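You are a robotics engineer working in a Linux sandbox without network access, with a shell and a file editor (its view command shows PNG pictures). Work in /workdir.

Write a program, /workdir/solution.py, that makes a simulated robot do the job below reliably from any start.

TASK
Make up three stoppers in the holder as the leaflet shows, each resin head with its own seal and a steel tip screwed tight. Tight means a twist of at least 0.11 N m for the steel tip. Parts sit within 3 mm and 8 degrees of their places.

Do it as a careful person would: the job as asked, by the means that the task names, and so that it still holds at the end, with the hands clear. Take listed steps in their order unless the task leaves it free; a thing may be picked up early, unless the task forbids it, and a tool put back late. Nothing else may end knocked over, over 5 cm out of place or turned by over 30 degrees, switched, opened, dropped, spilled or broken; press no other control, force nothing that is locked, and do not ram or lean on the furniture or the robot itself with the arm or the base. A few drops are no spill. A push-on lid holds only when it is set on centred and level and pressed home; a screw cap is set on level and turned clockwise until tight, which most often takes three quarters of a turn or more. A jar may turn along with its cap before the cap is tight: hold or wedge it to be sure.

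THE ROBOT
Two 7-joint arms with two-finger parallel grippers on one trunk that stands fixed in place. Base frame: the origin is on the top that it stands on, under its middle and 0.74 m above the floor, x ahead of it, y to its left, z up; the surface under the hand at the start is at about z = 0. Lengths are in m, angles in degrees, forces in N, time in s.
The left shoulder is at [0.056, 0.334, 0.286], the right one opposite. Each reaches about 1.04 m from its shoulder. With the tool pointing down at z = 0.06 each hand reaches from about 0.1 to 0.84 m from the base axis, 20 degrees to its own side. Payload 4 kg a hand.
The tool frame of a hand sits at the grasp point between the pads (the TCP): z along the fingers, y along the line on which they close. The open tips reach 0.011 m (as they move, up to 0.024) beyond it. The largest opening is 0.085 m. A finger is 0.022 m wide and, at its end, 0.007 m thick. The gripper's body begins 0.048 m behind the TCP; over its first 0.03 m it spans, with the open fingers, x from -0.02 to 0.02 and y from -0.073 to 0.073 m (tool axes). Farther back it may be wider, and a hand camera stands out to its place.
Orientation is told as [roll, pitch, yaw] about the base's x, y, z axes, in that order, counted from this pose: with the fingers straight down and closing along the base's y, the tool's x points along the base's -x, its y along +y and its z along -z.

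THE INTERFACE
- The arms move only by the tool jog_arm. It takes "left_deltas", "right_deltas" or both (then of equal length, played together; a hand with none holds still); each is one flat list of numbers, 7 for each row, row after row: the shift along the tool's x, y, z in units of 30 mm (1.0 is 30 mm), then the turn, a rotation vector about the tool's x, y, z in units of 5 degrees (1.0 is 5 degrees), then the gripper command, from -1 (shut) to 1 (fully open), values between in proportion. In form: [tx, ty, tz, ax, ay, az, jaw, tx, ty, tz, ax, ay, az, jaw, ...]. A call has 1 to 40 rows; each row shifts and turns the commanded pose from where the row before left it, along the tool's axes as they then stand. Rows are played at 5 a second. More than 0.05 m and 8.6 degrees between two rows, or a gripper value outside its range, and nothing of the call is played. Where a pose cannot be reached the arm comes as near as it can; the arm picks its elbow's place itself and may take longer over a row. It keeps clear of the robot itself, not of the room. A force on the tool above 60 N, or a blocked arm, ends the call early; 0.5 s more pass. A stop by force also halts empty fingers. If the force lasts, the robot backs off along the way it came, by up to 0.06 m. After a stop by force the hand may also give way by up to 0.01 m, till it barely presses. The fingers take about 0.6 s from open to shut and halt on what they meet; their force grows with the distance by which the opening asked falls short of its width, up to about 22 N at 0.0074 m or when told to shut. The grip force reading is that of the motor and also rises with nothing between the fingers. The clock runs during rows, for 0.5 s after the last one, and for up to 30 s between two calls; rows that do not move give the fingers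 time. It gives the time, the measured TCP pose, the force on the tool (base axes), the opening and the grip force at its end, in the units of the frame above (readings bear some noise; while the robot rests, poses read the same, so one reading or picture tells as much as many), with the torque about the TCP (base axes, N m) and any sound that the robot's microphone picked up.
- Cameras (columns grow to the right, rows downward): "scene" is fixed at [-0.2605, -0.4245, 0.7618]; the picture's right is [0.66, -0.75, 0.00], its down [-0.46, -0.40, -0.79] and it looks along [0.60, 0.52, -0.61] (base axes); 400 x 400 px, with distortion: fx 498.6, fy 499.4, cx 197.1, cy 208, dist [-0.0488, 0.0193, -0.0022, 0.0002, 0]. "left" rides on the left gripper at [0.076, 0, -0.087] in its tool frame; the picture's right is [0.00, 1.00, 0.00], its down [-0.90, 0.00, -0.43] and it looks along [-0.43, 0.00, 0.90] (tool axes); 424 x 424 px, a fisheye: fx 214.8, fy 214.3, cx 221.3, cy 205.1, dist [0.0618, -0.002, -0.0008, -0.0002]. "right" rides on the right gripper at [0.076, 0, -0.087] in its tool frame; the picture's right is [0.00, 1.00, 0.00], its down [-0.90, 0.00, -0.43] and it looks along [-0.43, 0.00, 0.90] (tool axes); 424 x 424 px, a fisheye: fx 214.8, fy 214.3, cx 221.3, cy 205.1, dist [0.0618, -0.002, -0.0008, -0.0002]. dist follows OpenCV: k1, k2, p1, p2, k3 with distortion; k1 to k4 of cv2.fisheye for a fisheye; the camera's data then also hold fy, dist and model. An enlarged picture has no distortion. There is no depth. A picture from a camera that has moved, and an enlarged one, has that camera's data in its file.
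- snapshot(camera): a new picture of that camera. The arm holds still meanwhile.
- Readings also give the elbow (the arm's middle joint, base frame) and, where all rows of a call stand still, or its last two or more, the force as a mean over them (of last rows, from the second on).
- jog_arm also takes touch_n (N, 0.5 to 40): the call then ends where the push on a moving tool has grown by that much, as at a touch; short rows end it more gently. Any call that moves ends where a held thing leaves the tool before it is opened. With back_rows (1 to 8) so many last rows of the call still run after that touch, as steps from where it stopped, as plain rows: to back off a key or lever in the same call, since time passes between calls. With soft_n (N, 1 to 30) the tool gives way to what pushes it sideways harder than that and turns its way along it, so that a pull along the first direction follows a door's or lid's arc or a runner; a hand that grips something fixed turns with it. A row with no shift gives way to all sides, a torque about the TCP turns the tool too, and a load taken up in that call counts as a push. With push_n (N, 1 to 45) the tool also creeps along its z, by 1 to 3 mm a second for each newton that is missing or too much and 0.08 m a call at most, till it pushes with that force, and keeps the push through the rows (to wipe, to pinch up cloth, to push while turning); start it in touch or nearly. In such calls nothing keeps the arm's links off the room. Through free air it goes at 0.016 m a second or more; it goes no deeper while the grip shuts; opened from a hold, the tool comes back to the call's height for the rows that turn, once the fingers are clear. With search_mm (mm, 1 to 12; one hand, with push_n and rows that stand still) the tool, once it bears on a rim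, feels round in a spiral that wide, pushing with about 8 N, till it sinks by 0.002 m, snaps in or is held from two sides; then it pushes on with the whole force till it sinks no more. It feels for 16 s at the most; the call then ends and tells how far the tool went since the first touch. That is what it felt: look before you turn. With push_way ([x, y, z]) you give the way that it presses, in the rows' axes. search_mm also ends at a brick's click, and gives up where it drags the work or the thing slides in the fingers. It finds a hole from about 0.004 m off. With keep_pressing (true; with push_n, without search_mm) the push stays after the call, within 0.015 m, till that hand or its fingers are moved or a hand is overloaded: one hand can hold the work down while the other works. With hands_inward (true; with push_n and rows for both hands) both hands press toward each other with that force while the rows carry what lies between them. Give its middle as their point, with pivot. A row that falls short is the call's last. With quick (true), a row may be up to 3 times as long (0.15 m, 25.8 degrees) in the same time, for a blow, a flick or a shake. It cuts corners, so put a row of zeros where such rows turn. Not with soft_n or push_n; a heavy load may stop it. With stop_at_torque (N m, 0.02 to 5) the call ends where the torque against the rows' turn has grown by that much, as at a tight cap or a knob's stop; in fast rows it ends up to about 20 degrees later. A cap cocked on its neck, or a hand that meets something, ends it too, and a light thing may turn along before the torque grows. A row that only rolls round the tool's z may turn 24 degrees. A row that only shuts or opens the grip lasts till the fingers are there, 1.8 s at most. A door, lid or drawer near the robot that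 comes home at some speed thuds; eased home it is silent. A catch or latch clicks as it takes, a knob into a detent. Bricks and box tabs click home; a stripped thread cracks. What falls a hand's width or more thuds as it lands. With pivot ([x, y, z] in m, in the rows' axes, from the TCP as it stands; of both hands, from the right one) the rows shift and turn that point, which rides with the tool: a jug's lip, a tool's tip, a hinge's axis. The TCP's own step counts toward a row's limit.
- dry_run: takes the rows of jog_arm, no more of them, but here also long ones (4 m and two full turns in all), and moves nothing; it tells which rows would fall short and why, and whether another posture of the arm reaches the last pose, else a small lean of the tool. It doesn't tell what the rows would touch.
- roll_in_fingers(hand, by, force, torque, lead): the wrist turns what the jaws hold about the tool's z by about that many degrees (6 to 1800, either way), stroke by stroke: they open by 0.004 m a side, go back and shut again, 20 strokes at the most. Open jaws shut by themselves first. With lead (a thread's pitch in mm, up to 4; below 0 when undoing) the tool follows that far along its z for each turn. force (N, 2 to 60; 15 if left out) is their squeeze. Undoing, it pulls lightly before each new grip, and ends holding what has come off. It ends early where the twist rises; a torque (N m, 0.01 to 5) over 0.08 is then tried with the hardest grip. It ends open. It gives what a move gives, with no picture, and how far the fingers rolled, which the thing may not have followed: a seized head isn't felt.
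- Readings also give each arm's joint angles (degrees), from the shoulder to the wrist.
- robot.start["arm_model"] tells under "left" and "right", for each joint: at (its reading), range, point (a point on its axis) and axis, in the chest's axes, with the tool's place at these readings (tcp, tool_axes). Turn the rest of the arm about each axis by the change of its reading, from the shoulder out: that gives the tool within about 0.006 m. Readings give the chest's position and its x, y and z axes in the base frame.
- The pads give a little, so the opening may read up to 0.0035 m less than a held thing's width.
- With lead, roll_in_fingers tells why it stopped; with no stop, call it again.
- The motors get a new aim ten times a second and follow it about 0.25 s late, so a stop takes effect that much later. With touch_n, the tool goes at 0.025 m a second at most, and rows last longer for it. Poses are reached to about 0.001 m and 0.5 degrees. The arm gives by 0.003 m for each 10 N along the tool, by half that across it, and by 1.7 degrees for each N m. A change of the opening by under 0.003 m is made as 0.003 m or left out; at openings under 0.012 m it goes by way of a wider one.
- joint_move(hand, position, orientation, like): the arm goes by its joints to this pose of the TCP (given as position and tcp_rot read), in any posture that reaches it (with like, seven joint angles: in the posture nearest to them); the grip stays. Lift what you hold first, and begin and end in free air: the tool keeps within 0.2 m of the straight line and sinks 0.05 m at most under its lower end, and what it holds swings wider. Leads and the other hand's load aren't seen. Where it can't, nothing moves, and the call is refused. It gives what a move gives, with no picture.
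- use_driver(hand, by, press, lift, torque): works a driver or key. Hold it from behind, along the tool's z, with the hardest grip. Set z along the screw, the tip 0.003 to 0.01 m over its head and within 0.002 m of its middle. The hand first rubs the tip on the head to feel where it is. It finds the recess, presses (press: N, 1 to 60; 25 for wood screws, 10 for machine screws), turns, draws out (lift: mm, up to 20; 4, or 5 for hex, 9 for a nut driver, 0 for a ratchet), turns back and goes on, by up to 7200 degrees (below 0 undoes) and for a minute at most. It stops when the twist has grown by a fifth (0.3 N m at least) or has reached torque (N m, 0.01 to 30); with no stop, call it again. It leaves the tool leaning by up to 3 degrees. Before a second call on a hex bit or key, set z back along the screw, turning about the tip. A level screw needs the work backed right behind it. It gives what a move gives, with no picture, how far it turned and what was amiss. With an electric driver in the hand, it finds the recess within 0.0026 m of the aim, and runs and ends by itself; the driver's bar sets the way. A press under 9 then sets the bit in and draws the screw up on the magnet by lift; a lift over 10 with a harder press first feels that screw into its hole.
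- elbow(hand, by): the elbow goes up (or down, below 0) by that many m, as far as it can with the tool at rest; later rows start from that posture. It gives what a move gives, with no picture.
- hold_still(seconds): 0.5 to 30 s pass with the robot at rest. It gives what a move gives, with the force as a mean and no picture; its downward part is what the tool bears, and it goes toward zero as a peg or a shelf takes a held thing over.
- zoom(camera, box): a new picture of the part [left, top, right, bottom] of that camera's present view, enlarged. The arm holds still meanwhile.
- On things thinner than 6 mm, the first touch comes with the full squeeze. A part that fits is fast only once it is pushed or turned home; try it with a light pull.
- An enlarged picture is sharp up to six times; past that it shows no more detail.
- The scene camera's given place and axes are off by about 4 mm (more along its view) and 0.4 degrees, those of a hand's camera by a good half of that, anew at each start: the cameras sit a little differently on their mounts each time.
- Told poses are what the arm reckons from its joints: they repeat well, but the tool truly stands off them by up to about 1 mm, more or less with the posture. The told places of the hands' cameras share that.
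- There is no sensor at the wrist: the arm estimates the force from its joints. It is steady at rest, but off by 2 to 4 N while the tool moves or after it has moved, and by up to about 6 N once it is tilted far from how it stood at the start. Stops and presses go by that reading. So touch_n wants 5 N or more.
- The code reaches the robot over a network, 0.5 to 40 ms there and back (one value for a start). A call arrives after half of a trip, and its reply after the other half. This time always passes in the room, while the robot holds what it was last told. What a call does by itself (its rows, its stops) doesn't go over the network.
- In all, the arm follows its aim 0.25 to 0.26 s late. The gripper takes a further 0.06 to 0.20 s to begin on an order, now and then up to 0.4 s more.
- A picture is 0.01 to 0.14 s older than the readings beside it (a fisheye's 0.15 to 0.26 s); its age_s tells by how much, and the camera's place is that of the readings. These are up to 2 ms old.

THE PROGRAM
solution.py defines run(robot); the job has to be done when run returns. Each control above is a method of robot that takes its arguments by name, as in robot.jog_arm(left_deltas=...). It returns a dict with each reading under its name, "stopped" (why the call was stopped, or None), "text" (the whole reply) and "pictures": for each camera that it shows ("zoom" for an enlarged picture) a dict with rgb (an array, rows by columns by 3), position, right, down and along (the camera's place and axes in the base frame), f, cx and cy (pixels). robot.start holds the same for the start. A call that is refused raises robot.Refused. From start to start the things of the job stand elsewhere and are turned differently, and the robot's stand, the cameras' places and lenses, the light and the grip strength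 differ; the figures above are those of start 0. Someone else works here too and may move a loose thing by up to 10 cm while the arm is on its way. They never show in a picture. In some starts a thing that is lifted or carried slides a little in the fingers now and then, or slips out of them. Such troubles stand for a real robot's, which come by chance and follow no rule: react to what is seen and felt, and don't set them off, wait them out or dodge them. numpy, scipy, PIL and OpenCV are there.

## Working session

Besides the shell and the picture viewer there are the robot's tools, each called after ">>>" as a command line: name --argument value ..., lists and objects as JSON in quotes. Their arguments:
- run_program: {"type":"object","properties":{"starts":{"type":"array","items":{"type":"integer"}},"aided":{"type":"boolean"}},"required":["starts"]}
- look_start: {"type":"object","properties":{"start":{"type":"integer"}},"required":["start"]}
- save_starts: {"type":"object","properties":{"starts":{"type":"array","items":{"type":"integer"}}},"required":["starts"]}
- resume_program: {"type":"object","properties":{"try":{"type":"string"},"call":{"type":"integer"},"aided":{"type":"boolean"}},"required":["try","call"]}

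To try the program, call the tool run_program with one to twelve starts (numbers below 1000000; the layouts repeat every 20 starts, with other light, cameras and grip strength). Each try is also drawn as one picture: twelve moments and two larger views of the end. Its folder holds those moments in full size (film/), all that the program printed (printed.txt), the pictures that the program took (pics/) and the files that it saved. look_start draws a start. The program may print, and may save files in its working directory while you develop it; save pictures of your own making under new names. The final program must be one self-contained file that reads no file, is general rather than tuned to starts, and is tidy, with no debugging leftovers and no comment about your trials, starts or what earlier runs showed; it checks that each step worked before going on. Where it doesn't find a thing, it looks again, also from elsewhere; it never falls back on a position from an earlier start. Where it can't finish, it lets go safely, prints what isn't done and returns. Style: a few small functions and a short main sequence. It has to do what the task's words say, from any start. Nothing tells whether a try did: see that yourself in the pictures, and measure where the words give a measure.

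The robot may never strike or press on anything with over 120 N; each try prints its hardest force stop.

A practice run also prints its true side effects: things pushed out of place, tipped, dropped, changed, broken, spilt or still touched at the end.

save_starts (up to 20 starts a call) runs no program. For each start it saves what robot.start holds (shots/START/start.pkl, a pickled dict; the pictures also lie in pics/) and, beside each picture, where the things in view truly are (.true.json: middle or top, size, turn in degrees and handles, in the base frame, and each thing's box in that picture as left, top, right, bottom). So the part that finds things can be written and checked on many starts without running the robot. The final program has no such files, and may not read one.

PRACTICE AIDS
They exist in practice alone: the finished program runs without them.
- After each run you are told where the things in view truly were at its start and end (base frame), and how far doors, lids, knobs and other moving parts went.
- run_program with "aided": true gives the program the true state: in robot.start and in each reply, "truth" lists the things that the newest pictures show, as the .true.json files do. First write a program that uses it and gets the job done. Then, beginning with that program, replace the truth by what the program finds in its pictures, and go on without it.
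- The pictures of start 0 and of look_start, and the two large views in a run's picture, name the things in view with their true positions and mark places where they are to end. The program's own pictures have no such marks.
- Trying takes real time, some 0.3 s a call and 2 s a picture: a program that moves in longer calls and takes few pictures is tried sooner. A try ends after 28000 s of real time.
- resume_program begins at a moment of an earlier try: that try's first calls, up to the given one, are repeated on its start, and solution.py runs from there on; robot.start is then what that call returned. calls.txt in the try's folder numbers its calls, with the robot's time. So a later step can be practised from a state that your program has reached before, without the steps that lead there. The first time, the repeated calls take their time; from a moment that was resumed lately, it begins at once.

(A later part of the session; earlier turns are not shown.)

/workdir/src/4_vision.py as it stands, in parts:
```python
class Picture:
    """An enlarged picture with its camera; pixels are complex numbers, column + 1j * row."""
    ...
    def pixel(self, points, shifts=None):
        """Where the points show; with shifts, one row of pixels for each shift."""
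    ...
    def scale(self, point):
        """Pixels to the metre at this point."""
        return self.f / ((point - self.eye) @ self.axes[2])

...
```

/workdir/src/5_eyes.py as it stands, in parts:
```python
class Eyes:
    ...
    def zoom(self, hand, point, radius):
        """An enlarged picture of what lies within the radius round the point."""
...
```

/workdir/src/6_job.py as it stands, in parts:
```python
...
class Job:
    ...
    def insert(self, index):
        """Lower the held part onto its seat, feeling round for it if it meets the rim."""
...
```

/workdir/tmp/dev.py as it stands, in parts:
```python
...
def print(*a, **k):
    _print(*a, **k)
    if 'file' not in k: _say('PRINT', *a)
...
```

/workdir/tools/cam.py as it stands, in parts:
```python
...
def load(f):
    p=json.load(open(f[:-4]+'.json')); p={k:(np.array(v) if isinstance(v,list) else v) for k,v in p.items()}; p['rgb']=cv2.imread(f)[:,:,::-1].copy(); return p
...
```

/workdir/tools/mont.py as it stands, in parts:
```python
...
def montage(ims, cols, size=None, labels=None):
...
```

```bash
cd /workdir; cat tmp/t1.py; cat tools/mont.py tools/cam.py tools/data.py; ls runs; grep -v -e joint_move -e jog_arm runs/013_start9/log.txt | cut -c1-220 | head -120
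```

```text
import sys,time; sys.path.insert(0,'tools')
from data import *
S=source('1','2','4'); globals().update(S)
def draw(im,pic,shape,col=(0,255,0)):
    for a,b in pic.pixel(shape.strokes(pic)): cv2.line(im,(int(a.real*16),int(a.imag*16)),(int(b.real*16),int(b.imag*16)),col,1,cv2.LINE_AA,4)
ims=[];labs=[]
if __name__=='__main__':
  for r,f,l,d in shots(['runs/011_start1','runs/011_start8','runs/011_start17']):
    if not l.startswith(('far','near')): continue
    t0=time.time(); pic=Picture(load(f),np.zeros(3)); c=pic.point(212+212j,0.013); c[2]=0
    res=[]
    for kind in HEADS+SEALS[:1]+(TIP,):
        for lying in (0,1):
            p,s=match(pic,poses(kind,c,lying),0.012,0.001); p,s2=refine(pic,p); res.append((s2,s,p))
    res.sort(key=lambda x:-x[0]); p=res[0][2]
    T=min(d['truth'],key=lambda t:np.linalg.norm(np.array(t['centre'])[:2]-p.middle[:2]))
    print(r[-2:],f[-12:-9],l[:10].ljust(10),' | '.join(f"{q.kind.name[:3]}{'L' if q.lying else 'U'} {a*100:.0f}" for a,b,q in res[:2]),((p.middle-T['centre'])*1000)[:2].round(1),p.pitch)
    if 'tip' in l:
        im=np.clip(cv2.imread(f)*1.5,0,255).astype(np.uint8); draw(im,pic,p); ims.append(im[100:324,100:324]); labs.append(f[-12:-9])
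  cv2.imwrite('tmp/a.png',montage(ims,7,224,labs))
import sys, cv2, numpy as np
def montage(ims, cols, size=None, labels=None):
    out=[]
    for i,im in enumerate(ims):
        if size:
            s=size/max(im.shape[:2]); im=cv2.resize(im,None,fx=s,fy=s,interpolation=cv2.INTER_CUBIC if s>1 else cv2.INTER_AREA)
        im=im.copy()
        if labels: cv2.putText(im,labels[i],(2,12),cv2.FONT_HERSHEY_SIMPLEX,0.4,(0,255,255),1)
        out.append(im)
    H=max(i.shape[0] for i in out); W=max(i.shape[1] for i in out)
    rows=(len(out)+cols-1)//cols
    M=np.zeros((rows*H,cols*W,3),np.uint8)
    for i,im in enumerate(out):
        r,c=divmod(i,cols); M[r*H:r*H+im.shape[0],c*W:c*W+im.shape[1]]=im
    return M
if __name__=='__main__':
    o,cols,size=sys.argv[1],int(sys.argv[2]),int(sys.argv[3]); fs=sys.argv[4:]
    cv2.imwrite(o,montage([cv2.imread(f) for f in fs],cols,size,[f.replace('/pics','').replace('runs/','').replace('shots/','').replace('.png','') for f in fs]))
import numpy as np, cv2, json
def load(f):
    p=json.load(open(f[:-4]+'.json')); p={k:(np.array(v) if isinstance(v,list) else v) for k,v in p.items()}; p['rgb']=cv2.imread(f)[:,:,::-1].copy(); return p
def project(p,X):
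    q=(np.asarray(X,float)-p['position'])@np.array([p['right'],p['down'],p['along']]).T
    x,y,z=q[...,0],q[...,1],q[...,2]; r=np.hypot(x,y)+1e-12
    if p.get('model')=='fisheye':
        t=np.arctan2(r,z); k=p['dist']; s=t*(1+k[0]*t**2+k[1]*t**4+k[2]*t**6+k[3]*t**8)/r; a,b=x*s,y*s
    else:
        z=np.maximum(z,1e-6); a,b=x/z,y/z
        if 'dist' in p:
            k=p['dist']; r2=a*a+b*b; g=1+k[0]*r2+k[1]*r2*r2
            a,b=a*g+2*k[2]*a*b+k[3]*(r2+2*a*a),b*g+k[2]*(r2+2*b*b)+2*k[3]*a*b
    return np.stack([p['cx']+p['f']*a,p['cy']+p.get('fy',p['f'])*b],-1)
def rect(p,x0,x1,y0,y1,res,z=0):
    X,Y=np.meshgrid(np.arange(x1,x0,-res),np.arange(y1,y0,-res),indexing='ij')
    uv=project(p,np.stack([X,Y,X*0+z],-1)).astype(np.float32)
    return cv2.remap(p['rgb'],uv[...,0],uv[...,1],cv2.INTER_LINEAR)
import json,glob,numpy as np,cv2,sys
sys.path.insert(0,'/workdir/tools')
from cam import load
from mont import montage
def source(*names):
    g={'__name__':'sol'}; import types; m=types.ModuleType('sol'); sys.modules['sol']=m
    exec(''.join(open(f).read() for f in sorted(glob.glob('/workdir/src/*.py')) if not names or f.split('/')[-1][0] in names),m.__dict__); return {k:v for k,v in m.__dict__.items() if not k.startswith("__")}
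def shots(runs):
    for r in runs:
        d=json.load(open(r+'/log.json'))
        for f,l in zip(sorted(glob.glob(r+'/pics/*zoom.png')),d['log']):
            yield r,f,l,d
002_start0
003_start1
003_start2
003_start5
003_start9
004_start0
005_start0
006_start0
007_start0
008_start0
009_start0
010_start0
011_start1
011_start17
011_start8
012_start9
013_start9
[12] SURVEY Holder(foot=array([ 0.27 , -0.023,  0.   ]), yaw=0.0) Leaflet(foot=array([ 0.468, -0.023,  0.   ]), yaw=0.0) cpu 1.8
[23] MEASURE_HOLDER [268.0, -24.5, 6.3] -0.30 0.80 cpu 0.1
[27] MEASURE_HOLDER [269.3, -26.5, 6.3] -0.30 0.82 cpu 0.1
[33] MEASURE_HOLDER [273.0, -24.2, 6.8] -0.30 0.80 cpu 0.2
[45] MEASURE_HOLDER [271.0, -24.8, 1.7] 0.00 0.83 cpu 0.1
[52] MEASURE_HOLDER [268.2, -26.5, 1.8] 0.00 0.82 cpu 0.1
[56] MEASURE_HOLDER [270.0, -27.3, 1.7] 0.10 0.83 cpu 0.1
[56] CALIBRATE [270.1, -25.0, 0.0] -0.15 [[-1.0, 0.2, 6.7], [-1.6, -1.3, 1.4]] cpu 1.2
[60] IDENTIFY at [144.1, -129.0, 0.0] -> eight-sided head [146.6, -126.5, 13.0] yaw 3 pitch None score 0.65 tint 0.13 TRUE eight-sided resin head [147.0, -126.0, 28.0] -87.0 0 cpu 0.6
[61] IDENTIFY at [284.1, 167.0, 0.0] -> square head [288.8, 172.7, 13.0] yaw 62 pitch None score 0.60 tint 0.28 TRUE square resin head [290.0, 176.0, 28.0] 62.0 0 cpu 0.6
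[62] IDENTIFY at [168.1, 87.0, 0.0] -> white seal [168.1, 88.3, 11.0] yaw 0 pitch None score 0.67 tint 0.06 TRUE ribbed seal [168.0, 91.0, 11.0] 132.0 0 cpu 0.6
[63] IDENTIFY at [72.1, -17.0, 0.0] -> None  cpu 0.6
[63] SCAN [220.1, -25.0, 0.0] 0.48 missing ['six-sided head', 'red seal', 'black seal', 'steel tip'] others 0 cpu 3.2
[67] IDENTIFY at [401.1, 191.0, 0.0] -> six-sided head [400.3, 189.0, 13.0] yaw 32 pitch None score 0.61 tint 0.13 TRUE six-sided resin head [401.0, 191.0, 28.0] -178.0 0 cpu 0.5
[68] IDENTIFY at [373.1, 375.0, 0.0] -> None  cpu 0.6
[69] IDENTIFY at [409.1, 379.0, 0.0] -> None  cpu 0.5
[69] SCAN [345.1, 175.0, 0.0] 0.48 missing ['red seal', 'black seal', 'steel tip'] others 2 cpu 2.4
[73] IDENTIFY at [238.1, -343.0, 0.0] -> red seal [237.6, -341.5, 11.0] yaw 0 pitch None score 0.84 tint 0.07 TRUE ribbed seal [238.0, -341.0, 11.0] 159.0 0 cpu 0.6
[74] IDENTIFY at [350.1, -163.0, 0.0] -> black seal [349.6, -161.2, 11.0] yaw 0 pitch None score 0.84 tint 0.07 TRUE ribbed seal [351.0, -159.0, 11.0] 70.0 0 cpu 0.7
[75] IDENTIFY at [398.1, -223.0, 0.0] -> steel tip [396.9, -225.2, 9.0] yaw 225 pitch 13 score 0.68 tint 0.05 TRUE steel tip [398.0, -223.0, 9.0] 175.0 103 cpu 0.6
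[76] IDENTIFY at [378.1, -283.0, 0.0] -> steel tip [378.1, -287.0, 9.0] yaw 292 pitch 13 score 0.64 tint 0.05 TRUE steel tip [379.0, -286.0, 9.0] -18.0 103 cpu 0.5
[76] SCAN [370.1, -275.0, 0.0] 0.48 missing ['steel tip'] others 2 cpu 3.0
[80] IDENTIFY at [-122.9, -216.0, 0.0] -> None  cpu 0.6
[81] IDENTIFY at [-118.9, -260.0, 0.0] -> None  cpu 0.5
[82] IDENTIFY at [-162.9, -264.0, 0.0] -> None  cpu 0.6
[83] IDENTIFY at [65.1, -24.0, 0.0] -> None  cpu 0.6
[83] SCAN [45.1, -200.0, 0.0] 0.48 missing ['steel tip'] others 5 cpu 3.1
[88] IDENTIFY at [-115.9, 44.0, 0.0] -> None  cpu 0.5
[88] SCAN [20.1, 200.0, 0.0] 0.48 missing ['steel tip'] others 6 cpu 1.3
[92] IDENTIFY at [404.1, -4.0, 0.0] -> steel tip [408.4, -5.0, 9.3] yaw 328 pitch 8 score 0.59 tint 0.01 TRUE steel tip [409.0, -2.0, 9.0] -32.0 98 cpu 0.5
[93] IDENTIFY at [316.1, -64.0, 0.0] -> None  cpu 0.6
[93] SCAN [420.1, -100.0, 0.0] 0.48 missing [] others 6 cpu 1.9
[97] IDENTIFY at [288.8, 172.7, 0.0] -> square head [290.6, 176.2, 13.0] yaw 62 pitch None score 0.50 tint 0.21 TRUE square resin head [290.0, 176.0, 28.0] 62.0 0 cpu 0.1
[105] INSERT square head [270.3, 45.0, 28.0] yaw 90 pitch None aim [270.3, 45.0, 52.5] cpu 0.0
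[108] CONFIRM square head [-0.5, 2.7, 0.0] 0.35 tint 0.23
[108] ADD DONE square head 0 cpu 0.4
[114] IDENTIFY at [400.3, 189.0, 0.0] -> six-sided head [401.1, 191.0, 13.0] yaw 33 pitch None score 0.46 tint 0.10 TRUE six-sided resin head [401.0, 191.0, 28.0] -178.0 0 cpu 0.2
[122] INSERT six-sided head [270.1, -25.0, 28.0] yaw 60 pitch None aim [270.1, -25.0, 52.1] cpu 0.1
[125] CONFIRM six-sided head [-0.2, 1.0, 0.0] 0.30 tint 0.18
[128] CONFIRM six-sided head [0.0, 0.0, 0.0] 0.56 tint 0.29
[128] ADD DONE six-sided head 1 cpu 0.9
[141] IDENTIFY at [146.6, -126.5, 0.0] -> eight-sided head [147.4, -125.0, 13.0] yaw 3 pitch None score 0.43 tint 0.13 TRUE eight-sided resin head [147.0, -126.0, 28.0] -87.0 0 cpu 0.2
[149] INSERT eight-sided head [269.9, -95.0, 28.0] yaw -0 pitch None aim [269.9, -95.0, 52.1] cpu 0.1
[152] CONFIRM eight-sided head [1.7, -1.2, 0.0] 0.39 tint 0.14
[152] ADD DONE eight-sided head 2 cpu 1.2
[156] IDENTIFY at [349.6, -161.2, 0.0] -> black seal [352.1, -158.3, 11.0] yaw 0 pitch None score 0.55 tint 0.19 TRUE ribbed seal [351.0, -159.0, 11.0] 70.0 0 cpu 0.2
[166]     left joints allow a turn about the tool's z of: [240.0, -250.0] | the left tool went since the first touch: [0.0, 0.0015, -0.0282] | stopped in row 2 (left hand): it sank and bears again, or is held from two si
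[166] INSERT black seal [270.3, 45.0, 52.0] yaw 330 pitch None aim [270.3, 45.0, 68.3] cpu 0.1
[169] CONFIRM black seal [0.5, 1.5, 0.0] 0.53 tint 0.20
[169] ADD DONE black seal 0 cpu 1.2
[175] IDENTIFY at [168.1, 88.3, 0.0] -> white seal [169.6, 90.5, 11.0] yaw 0 pitch None score 0.60 tint 0.15 TRUE ribbed seal [168.0, 91.0, 11.0] 132.0 0 cpu 0.2
[184] INSERT white seal [270.1, -25.0, 52.0] yaw 345 pitch None aim [270.1, -25.0, 68.3] cpu 0.1
[187] CONFIRM white seal [1.3, 0.5, 0.0] 0.53 tint 0.20
[187] ADD DONE white seal 1 cpu 1.2
[192] IDENTIFY at [237.6, -341.5, 0.0] -> red seal [238.1, -340.5, 11.0] yaw 0 pitch None score 0.63 tint 0.12 TRUE ribbed seal [238.0, -341.0, 11.0] 159.0 0 cpu 0.2
[200] INSERT red seal [269.9, -95.0, 52.0] yaw 60 pitch None aim [269.9, -95.0, 68.3] cpu 0.1
[203] CONFIRM red seal [1.3, -1.5, 0.0] 0.59 tint 0.16
[203] ADD DONE red seal 2 cpu 0.9
[208] IDENTIFY at [408.4, -5.0, 0.0] -> steel tip [410.6, -2.0, 9.3] yaw 328 pitch 8 score 0.46 tint 0.08 TRUE steel tip [409.0, -2.0, 9.0] -32.0 98 cpu 0.2
[221] IDENTIFY at [382.8, -3.3, 0.0] -> steel tip [379.8, -4.3, 9.3] yaw 304 pitch 8 score 0.54 tint 0.09 TRUE steel tip [379.0, -5.0, 9.0] -129.0 99 cpu 0.2
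[227] PRINT Trying again: no posture reaches the place.
[238] IDENTIFY at [382.8, 23.3, 0.0] -> steel tip [378.9, 26.0, 9.3] yaw 56 pitch 8 score 0.57 tint 0.07 TRUE steel tip [379.0, 26.0, 9.0] 67.0 99 cpu 0.2
[243] PRINT Trying again: no posture reaches the place.
[252] IDENTIFY at [382.8, 23.3, 0.0] -> steel tip [378.8, 25.1, 9.3] yaw 57 pitch 8 score 0.55 tint 0.08 TRUE steel tip [378.0, 24.0, 9.0] 134.0 99 cpu 0.2
[259] PRINT Trying again: no posture reaches the place.
[269] IDENTIFY at [372.4, -5.1, 0.0] -> steel tip [377.9, -6.6, 9.3] yaw 257 pitch 8 score 0.48 tint 0.14 TRUE steel tip [377.0, -7.0, 9.0] -18.0 99 cpu 0.2
[273] IDENTIFY at [377.9, -6.6, 0.0] -> steel tip [377.8, -6.8, 9.3] yaw 257 pitch 8 score 0.48 tint 0.13 TRUE steel tip [377.0, -7.0, 9.0] -18.0 99 cpu 0.2
[292] IDENTIFY at [375.1, 10.0, 0.0] -> None TRUE steel tip [376.0, 11.0, 16.0] 17.0 0 cpu 0.1
[292] PRINT Trying again: the steel tip is no longer where it was.
[295] SCAN [345.1, 25.0, 0.0] 0.42 missing ['steel tip'] others 6 cpu 0.6
[298] SCAN [320.1, -200.0, 0.0] 0.42 missing ['steel tip'] others 6 cpu 0.5
[302] IDENTIFY at [388.1, 419.0, 0.0] -> None TRUE pouring funnel [390.0, 410.0, 27.0] 90.0 0 TRUE funnel block [390.0, 410.0, 10.0] -90.0 0 cpu 0.7
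[302] SCAN [420.1, 275.0, 0.0] 0.42 missing ['steel tip'] others 5 cpu 1.2
[305] SCAN [120.1, 125.0, 0.0] 0.42 missing ['steel tip'] others 5 cpu 0.6
[308] SCAN [95.1, -125.0, 0.0] 0.42 missing ['steel tip'] others 5 cpu 0.5
[319] IDENTIFY at [616.1, -531.0, 0.0] -> None TRUE lid [615.0, -505.0, 173.0] -115.0 0 TRUE spray can [615.0, -505.0, 89.0] -115.0 0 cpu 0.5
[320] IDENTIFY at [592.1, -495.0, 0.0] -> None TRUE lid [615.0, -505.0, 173.0] -115.0 0 TRUE spray can [615.0, -505.0, 89.0] -115.0 0 cpu 0.5
[320] SCAN [520.1, -375.0, 0.0] 0.42 missing ['steel tip'] others 7 cpu 1.7
[327] IDENTIFY at [299.1, 528.0, 0.0] -> None TRUE drum stopper pattern [295.0, 525.0, 20.0] -90.0 0 cpu 0.7
[328] IDENTIFY at [219.1, 528.0, 0.0] -> None TRUE faceted stopper pattern [215.0, 525.0, 23.0] -90.0 0 cpu 0.7
[329] IDENTIFY at [299.1, 444.0, 0.0] -> None TRUE ball stopper pattern [295.0, 445.0, 22.0] -90.0 0 cpu 0.5
[330] IDENTIFY at [215.1, 444.0, 0.0] -> None TRUE pointed stopper pattern [215.0, 445.0, 25.0] -90.0 0 cpu 0.7
[331] IDENTIFY at [283.1, 368.0, 0.0] -> None TRUE thumb nut [285.0, 370.0, 8.0] 90.0 0 cpu 0.6
[332] IDENTIFY at [215.1, 368.0, 0.0] -> None TRUE thumb nut [215.0, 370.0, 8.0] 90.0 0 cpu 0.6
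[333] IDENTIFY at [107.1, 296.0, 0.0] -> None  cpu 0.6
[333] SCAN [195.1, 400.0, 0.0] 0.42 missing ['steel tip'] others 13 cpu 5.0
[338] IDENTIFY at [115.1, -376.0, 0.0] -> None  cpu 0.5
[338] SCAN [195.1, -400.0, 0.0] 0.42 missing ['steel tip'] others 13 cpu 1.1
[347] IDENTIFY at [422.1, 386.0, 0.0] -> None  cpu 0.5
[348] IDENTIFY at [682.1, 210.0, 0.0] -> None  cpu 0.6
[348] SCAN [570.1, 250.0, 0.0] 0.42 missing ['steel tip'] others 14 cpu 1.6
[351] SCAN [470.1, 200.0, 0.0] 0.42 missing ['steel tip'] others 14 cpu 0.5
[355] IDENTIFY at [490.1, 541.0, 0.0] -> white seal [493.1, 543.0, 11.5] yaw 180 pitch 0 score 0.43 tint 0.10  cpu 0.7
[356] IDENTIFY at [374.1, 541.0, 0.0] -> None TRUE locating dome [370.0, 545.0, 9.0] 90.0 0 cpu 0.6
[357] IDENTIFY at [426.1, 541.0, 0.0] -> None TRUE locating dome [425.0, 545.0, 9.0] 90.0 0 cpu 0.5
[358] IDENTIFY at [374.1, 489.0, 0.0] -> None TRUE locating dome [370.0, 490.0, 9.0] 90.0 0 cpu 0.6
[359] IDENTIFY at [426.1, 489.0, 0.0] -> None TRUE locating dome [425.0, 490.0, 9.0] 90.0 0 cpu 0.6
[359] SCAN [470.1, 425.0, 0.0] 0.42 missing ['steel tip'] others 17 cpu 3.6
[366] IDENTIFY at [-128.9, -301.0, 0.0] -> None  cpu 0.6
[367] IDENTIFY at [-128.9, -329.0, 0.0] -> None  cpu 0.6
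[368] IDENTIFY at [-176.9, -321.0, 0.0] -> None  cpu 0.6
[368] SCAN [-4.9, -325.0, 0.0] 0.42 missing ['steel tip'] others 18 cpu 2.5
[372] SCAN [-54.9, 200.0, 0.0] 0.42 missing ['steel tip'] others 17 cpu 0.6
[380] IDENTIFY at [317.1, -60.0, 0.0] -> None  cpu 0.6
[381] IDENTIFY at [377.1, 8.0, 0.0] -> steel tip [378.1, 8.8, 15.5] yaw 0 pitch None score 0.48 tint 0.13 TRUE steel tip [376.0, 11.0, 16.0] 17.0 0 cpu 0.6
[382] IDENTIFY at [317.1, -108.0, 0.0] -> None  cpu 0.6
[382] SCAN [445.1, -100.0, 0.0] 0.42 missing [] others 17 cpu 2.5
[386] IDENTIFY at [378.1, 8.8, 0.0] -> steel tip [373.8, 10.0, 15.5] yaw 0 pitch None score 0.41 tint 0.12 TRUE steel tip [376.0, 11.0, 16.0] 17.0 0 cpu 0.1
[394] INSERT steel tip [270.3, 45.0, 81.5] yaw -0 pitch None aim [270.3, 45.0, 91.9] cpu 0.1
[395] roll_in_fingers right {'by': 900, 'torque': 0.16} t=700 [270.0, 47.1, 90.0] [0, -1, 180] w 30.4 F [-1.8, 2.0, -0.2]  
[395]     fingers rolled: 900.0 | strokes: 6 [68.6, 33.2, 12.3, 106.7, -11.4, 41.8, -50.1]
[396] roll_in_fingers right {'by': 900, 'torque': 0.16} t=727 [270.3, 47.0, 90.1] [-1, -1, -149] w 29.6 F [-0.4, 1.9, 1.0] the twist at the wrist rose to the torque asked for 
[396]     fingers rolled: 189.0 | strokes: 4 | stopped: the twist at the wrist rose to the torque asked for [60.0, 33.1, 0.1, 106.3, -1.8, 41.1, -27.2]
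[399] CONFIRM steel tip [1.0, 3.0, 0.0] 0.58 tint 0.16
[399] ADD DONE steel tip 0 cpu 31.1
[413] IDENTIFY at [396.9, -225.2, 0.0] -> None TRUE steel tip [398.0, -223.0, 9.0] 175.0 103 cpu 0.2
[413] PRINT Trying again: the steel tip is no longer where it was.
[417] IDENTIFY at [402.1, -222.0, 0.0] -> steel tip [398.1, -224.0, 9.0] yaw 224 pitch 13 score 0.62 tint 0.04 TRUE steel tip [398.0, -223.0, 9.0] 175.0 103 cpu 0.6
[418] IDENTIFY at [314.1, -118.0, 0.0] -> None  cpu 0.6
[418] SCAN [370.1, -250.0, 0.0] 0.42 missing [] others 17 cpu 1.8
```

View /workdir/start0/pics/000_scene.png

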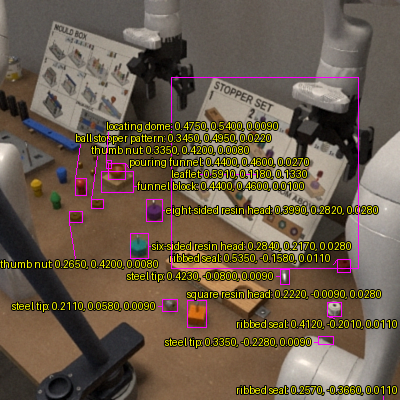

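```bash
cd /workdir && cat > tmp/u1.py <<'E'
import sys; sys.path.insert(0,'tmp')
from t1 import *
R=json.load(open('runs/013_start9/records.json'))
ims=[];labs=[]
for r in R:
    T=r.get('truth') or []
    if (T and T[0]['name']=='steel tip' and T[0]['tilt']<10) or (r['out']=='confirm' and r['kinds']==['steel tip']):
        f=f"runs/013_start9/pics/{r['call']:03d}_zoom.png"
        d=load(f); pic=Picture(d,np.zeros(3))
        c=np.array(T[0]['centre']) if T else np.array(r['point'])+[0,0,.015]
        p=pic.pixel(c[None])[0]; s=pic.scale(c)*0.028
        M=np.float32([[150/s,0,150-p.real*150/s],[0,150/s,150-p.imag*150/s]])
        im=cv2.warpAffine(np.clip(cv2.imread(f)*1.5,0,255).astype(np.uint8),M,(300,300),flags=cv2.INTER_CUBIC)
        ims.append(im); labs.append(f"{r['call']} {str(r['out'])[:7]} d={np.linalg.norm(pic.eye-c):.2f}")
print(len(ims))
cv2.imwrite('tmp/a.png',montage(ims[:15],5,260,labs[:15]))
E
python3 tmp/u1.py
```

```text
Traceback (most recent call last):
  File "/workdir/tmp/u1.py", line 9, in <module>
    d=load(f); pic=Picture(d,np.zeros(3))
  File "/workdir/tools/cam.py", line 3, in load
    p=json.load(open(f[:-4]+'.json')); p={k:(np.array(v) if isinstance(v,list) else v) for k,v in p.items()}; p['rgb']=cv2.imread(f)[:,:,::-1].copy(); return p
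                ~~~~^^^^^^^^^^^^^^^^
FileNotFoundError: [Errno 2] No such file or directory: 'runs/013_start9/pics/292_zoom.json'
```

View /workdir/tmp/a.png

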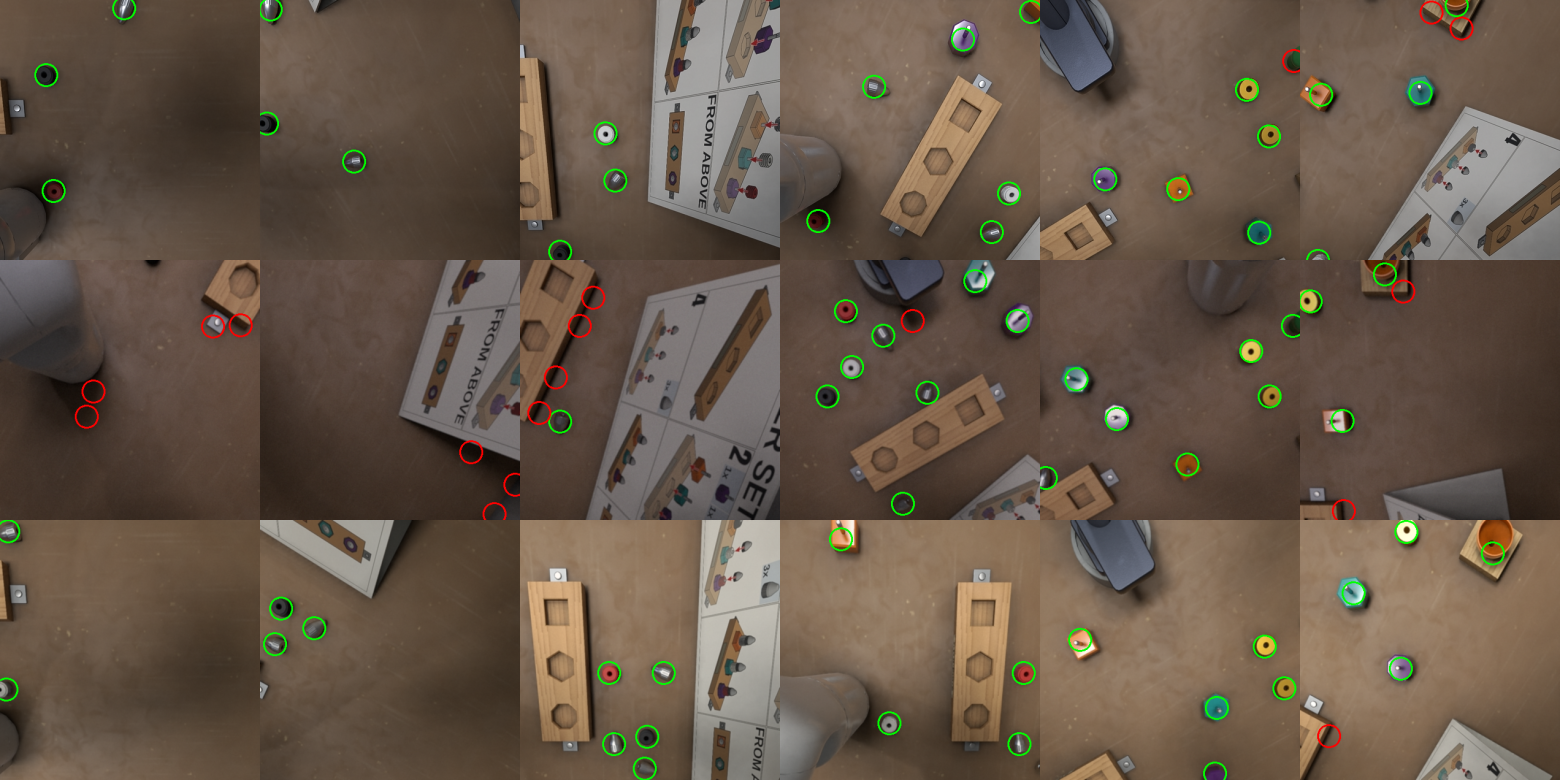

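```bash
cd /workdir && ls runs/013_start9 runs/013_start9/pics | head -150 | tr '\n' ' '; ls runs/013_start9/pics | wc -l; tail -5 runs/013_start9/calls.txt; tail -3 runs/013_start9/log.txt
```

```text
runs/013_start9: calls.txt film film.png log.txt pics printed.txt records.json solution.py  runs/013_start9/pics: 000_left.json 000_left.png 000_right.json 000_right.png 000_scene.json 000_scene.png 015_zoom.json 015_zoom.png 030_zoom.json 030_zoom.png 035_zoom.json 035_zoom.png 043_zoom.json 043_zoom.png 060_zoom.json 060_zoom.png 069_zoom.json 069_zoom.png 074_zoom.json 074_zoom.png 078_zoom.json 078_zoom.png 079_zoom.json 079_zoom.png 080_zoom.json 080_zoom.png 081_zoom.json 081_zoom.png 082_zoom.json 082_zoom.png 086_zoom.json 086_zoom.png 087_zoom.json 087_zoom.png 088_zoom.json 088_zoom.png 089_zoom.json 089_zoom.png 093_zoom.json 093_zoom.png 094_zoom.json 094_zoom.png 095_zoom.json 095_zoom.png 096_zoom.json 096_zoom.png 097_zoom.json 097_zoom.png 100_zoom.json 100_zoom.png 101_zoom.json 101_zoom.png 103_zoom.json 103_zoom.png 104_zoom.json 104_zoom.png 105_zoom.json 105_zoom.png 110_zoom.json 110_zoom.png 111_zoom.json 111_zoom.png 114_zoom.json 114_zoom.png 115_zoom.json 115_zoom.png 116_zoom.json 116_zoom.png 121_zoom.json 121_zoom.png 134_zoom.json 134_zoom.png 140_zoom.json 140_zoom.png 153_zoom.json 153_zoom.png 157_zoom.json 157_zoom.png 172_zoom.json 172_zoom.png 184_zoom.json 184_zoom.png 188_zoom.json 188_zoom.png 203_zoom.json 203_zoom.png 209_zoom.json 209_zoom.png 222_zoom.json 222_zoom.png 228_zoom.json 228_zoom.png 240_zoom.json 240_zoom.png 245_zoom.json 245_zoom.png 260_zoom.json 260_zoom.png 278_zoom.json 278_zoom.png 293_zoom.json 293_zoom.png 312_zoom.json 312_zoom.png 316_zoom.json 316_zoom.png 336_zoom.json 336_zoom.png 339_zoom.json 339_zoom.png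 342_zoom.json 342_zoom.png 346_zoom.json 346_zoom.png 347_zoom.json 347_zoom.png 350_zoom.json 350_zoom.png 353_zoom.json 353_zoom.png 364_zoom.json 364_zoom.png 365_zoom.json 365_zoom.png 366_zoom.json 366_zoom.png 372_zoom.json 372_zoom.png 373_zoom.json 373_zoom.png 374_zoom.json 374_zoom.png 375_zoom.json 375_zoom.png 376_zoom.json 376_zoom.png 377_zoom.json 377_zoom.png 378_zoom.json 514
884 1548.8 s zoom
885 1551.5 s joint_move
886 1553.6 s joint_move
887 1555.7 s joint_move
888 1558.2 s joint_move
[893] joint_move right  t=1556 [158.5, -476.3, 179.8] [-16, 8, -174] w 32.3 F [0.3, 1.7, -0.1]  
[894] joint_move right  t=1558 [-75.7, -568.9, 264.1] [5, 0, 150] w 32.3 F [0.2, 1.3, 0.7]  
[894] cpu 148.847701783
```

```bash
cd /workdir && cat > tmp/u1.py <<'E'
import sys; sys.path.insert(0,'tmp')
from t1 import *
run='runs/013_start9'
R=json.load(open(run+'/records.json'))
F=sorted(glob.glob(run+'/pics/*zoom.png'),key=lambda f:int(f.split('/')[-1].split('_')[0])); J=[json.load(open(f[:-4]+'.json')) for f in F]
k=0
for r in R:
    for i in range(k,len(F)):
        j=J[i]; q=(np.array(r['point'])+[0,0,.012]-j['position'])@np.array([j['right'],j['down'],j['along']]).T
        u=np.array([j['cx'],j['cy']])+j['f']*q[:2]/q[2]
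        if np.linalg.norm(np.array(j['position'])-r['eye'])<0.009 and np.abs(u-212).max()<75 and j['f']/q[2]>3000: r['zoom']=i; k=i+1; break
    else: print('none',r['call'])
json.dump(R,open(run+'/records.json','w'))
ims=[];labs=[]
for r in R:
    T=r.get('truth') or []
    if 'zoom' in r and ((T and T[0]['name']=='steel tip' and T[0]['tilt']<10) or (r['out']=='confirm' and r['kinds']==['steel tip'])):
        f=F[r['zoom']]
        d=load(f); pic=Picture(d,np.zeros(3))
        c=np.array(T[0]['centre']) if T else np.array(r['point'])+[0,0,.015]
        p=pic.pixel(c[None])[0]; s=pic.scale(c)*0.028
        M=np.float32([[150/s,0,150-p.real*150/s],[0,150/s,150-p.imag*150/s]])
        im=cv2.warpAffine(np.clip(cv2.imread(f)*1.5,0,255).astype(np.uint8),M,(300,300),flags=cv2.INTER_CUBIC)
        ims.append(im); labs.append(f"{r['call']} {str(r['out'])[:7]} d={np.linalg.norm(pic.eye-c):.2f}")
print(len(ims))
cv2.imwrite('tmp/a.png',montage(ims[:15],5,260,labs[:15]))
E
python3 tmp/u1.py
```

```text
32
```

View /workdir/tmp/a.png

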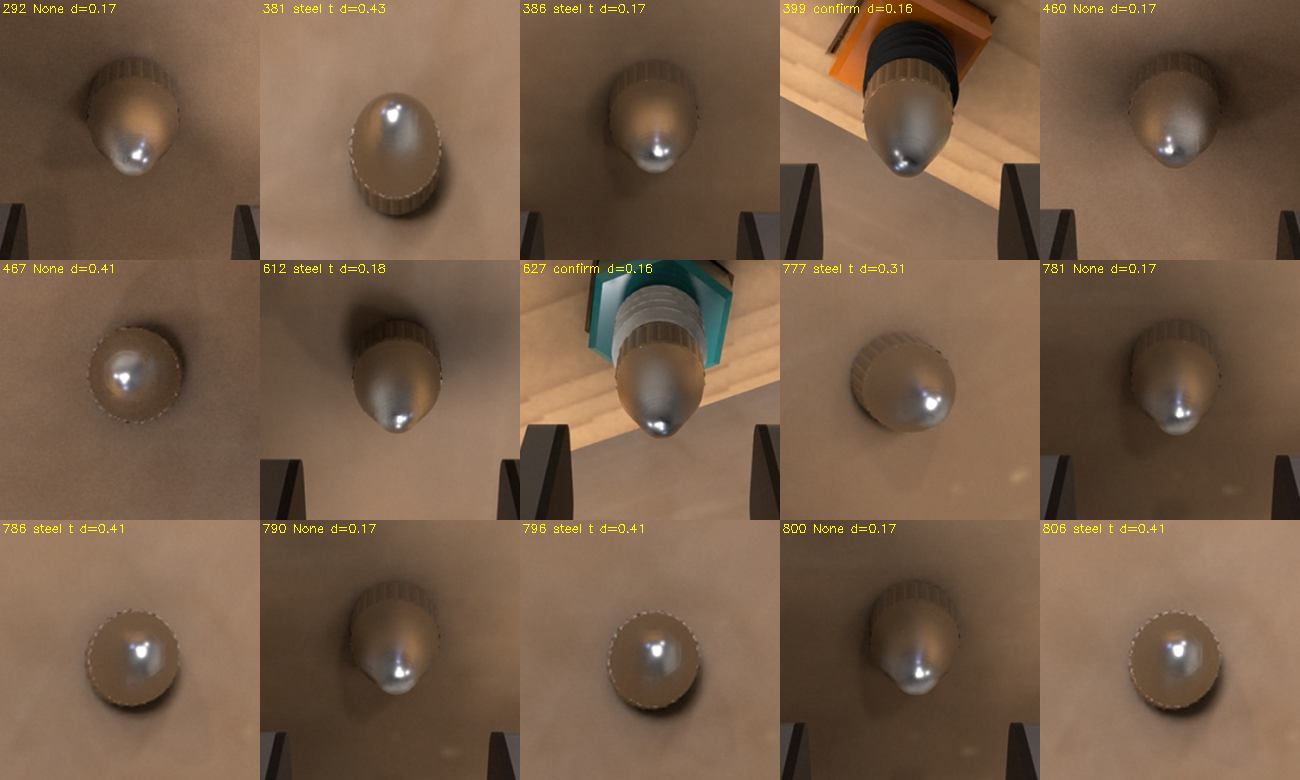

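```bash
cd /workdir && nproc; ls shots | tr '\n' ' '; ls shots/9 shots/9/pics; python3 - <<'E'
import json,glob
for s in range(20):
    T={}
    for f in glob.glob(f'shots/{s}/pics/*.true.json'):
        d=json.load(open(f)); d=d if isinstance(d,list) else d.get('things',d)
        for t in d: T[(t['name'],tuple(round(x,3) for x in t['centre'][:2]))]=t
    if s==9: print(list(T.values())[0])
    print(s,[ (k[0][:3],k[1]) for k in T if k[0] in('funnel block','leaflet')],sum('resin head' in k[0] for k in T),sum('seal' in k[0] for k in T),sum('steel tip' in k[0] for k in T), [t['tilt'] for k,t in T.items() if ('seal' in k[0] or 'resin head' in k[0] or 'tip' in k[0])])
E
```

```text
2
0 1 10 11 12 13 14 15 16 17 18 19 2 3 4 5 6 7 8 9 shots/9:
pics
start.pkl

shots/9/pics:
000_left.json
000_left.png
000_left.true.json
000_right.json
000_right.png
000_right.true.json
000_scene.json
000_scene.png
000_scene.true.json
0 [('lea', (0.591, 0.118)), ('fun', (0.44, 0.46))] 3 3 3 [0, 0, 0, 0, 0, 0, 98, 103, 103]
1 [('lea', (0.507, -0.107))] 3 3 3 [0, 0, 0, 0, 0, 0, 98, 103, 103]
2 [('lea', (0.515, -0.238)), ('fun', (0.34, 0.21))] 3 3 3 [0, 0, 0, 0, 0, 0, 98, 103, 103]
3 [('lea', (0.618, -0.003)), ('fun', (0.44, 0.46))] 3 3 3 [0, 0, 0, 0, 0, 0, 98, 99, 103]
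4 [('lea', (0.52, -0.13)), ('fun', (0.34, 0.26))] 3 3 3 [0, 0, 0, 0, 0, 0, 98, 103, 103]
5 [('lea', (0.602, 0.015)), ('fun', (0.44, 0.46))] 3 3 3 [0, 0, 0, 0, 0, 0, 98, 99, 103]
6 [('lea', (0.562, -0.098)), ('fun', (0.39, 0.31))] 3 3 3 [0, 0, 0, 0, 0, 0, 98, 103, 103]
7 [('lea', (0.556, -0.026)), ('fun', (0.39, 0.41))] 3 3 3 [0, 0, 0, 0, 0, 0, 98, 99, 103]
8 [('lea', (0.466, -0.136)), ('fun', (0.34, 0.36))] 3 2 3 [0, 0, 0, 0, 0, 98, 103, 103]
{'name': 'square resin head', 'centre': [0.29, 0.176, 0.028], 'size': [0.032, 0.032, 0.055], 'yaw': 62.0, 'tilt': 0, 'foot_top_z': [0.0, 0.055], 'box': [233, 45, 265, 77]}
9 [('lea', (0.564, -0.025)), ('fun', (0.39, 0.41))] 3 3 3 [0, 0, 0, 0, 0, 0, 98, 103, 103]
10 [('lea', (0.587, -0.273)), ('fun', (0.44, 0.26))] 3 3 3 [0, 0, 0, 0, 0, 0, 98, 103, 103]
11 [('lea', (0.61, -0.072)), ('fun', (0.44, 0.36))] 3 3 3 [0, 0, 0, 0, 0, 0, 98, 103, 99]
12 [('lea', (0.616, -0.195)), ('fun', (0.44, 0.31))] 3 3 3 [0, 0, 0, 0, 0, 0, 98, 103, 103]
13 [('lea', (0.615, -0.263)), ('fun', (0.44, 0.21))] 3 3 3 [0, 0, 0, 0, 0, 0, 98, 103, 103]
14 [('lea', (0.599, -0.024)), ('fun', (0.44, 0.46))] 3 3 3 [0, 0, 0, 0, 0, 0, 98, 103, 103]
15 [('lea', (0.507, -0.195)), ('fun', (0.39, 0.36))] 3 3 3 [0, 0, 0, 0, 0, 0, 98, 103, 103]
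16 [('lea', (0.618, -0.191)), ('fun', (0.44, 0.26))] 3 3 3 [0, 0, 0, 0, 0, 0, 98, 103, 99]
17 [('lea', (0.564, -0.275)), ('fun', (0.39, 0.16))] 3 3 3 [0, 0, 0, 0, 0, 0, 98, 103, 103]
18 [('lea', (0.563, -0.16)), ('fun', (0.39, 0.26))] 3 3 3 [0, 0, 0, 0, 0, 0, 98, 103, 103]
19 [('lea', (0.584, -0.241)), ('fun', (0.44, 0.31))] 3 3 3 [0, 0, 0, 0, 0, 0, 98, 103, 103]
```

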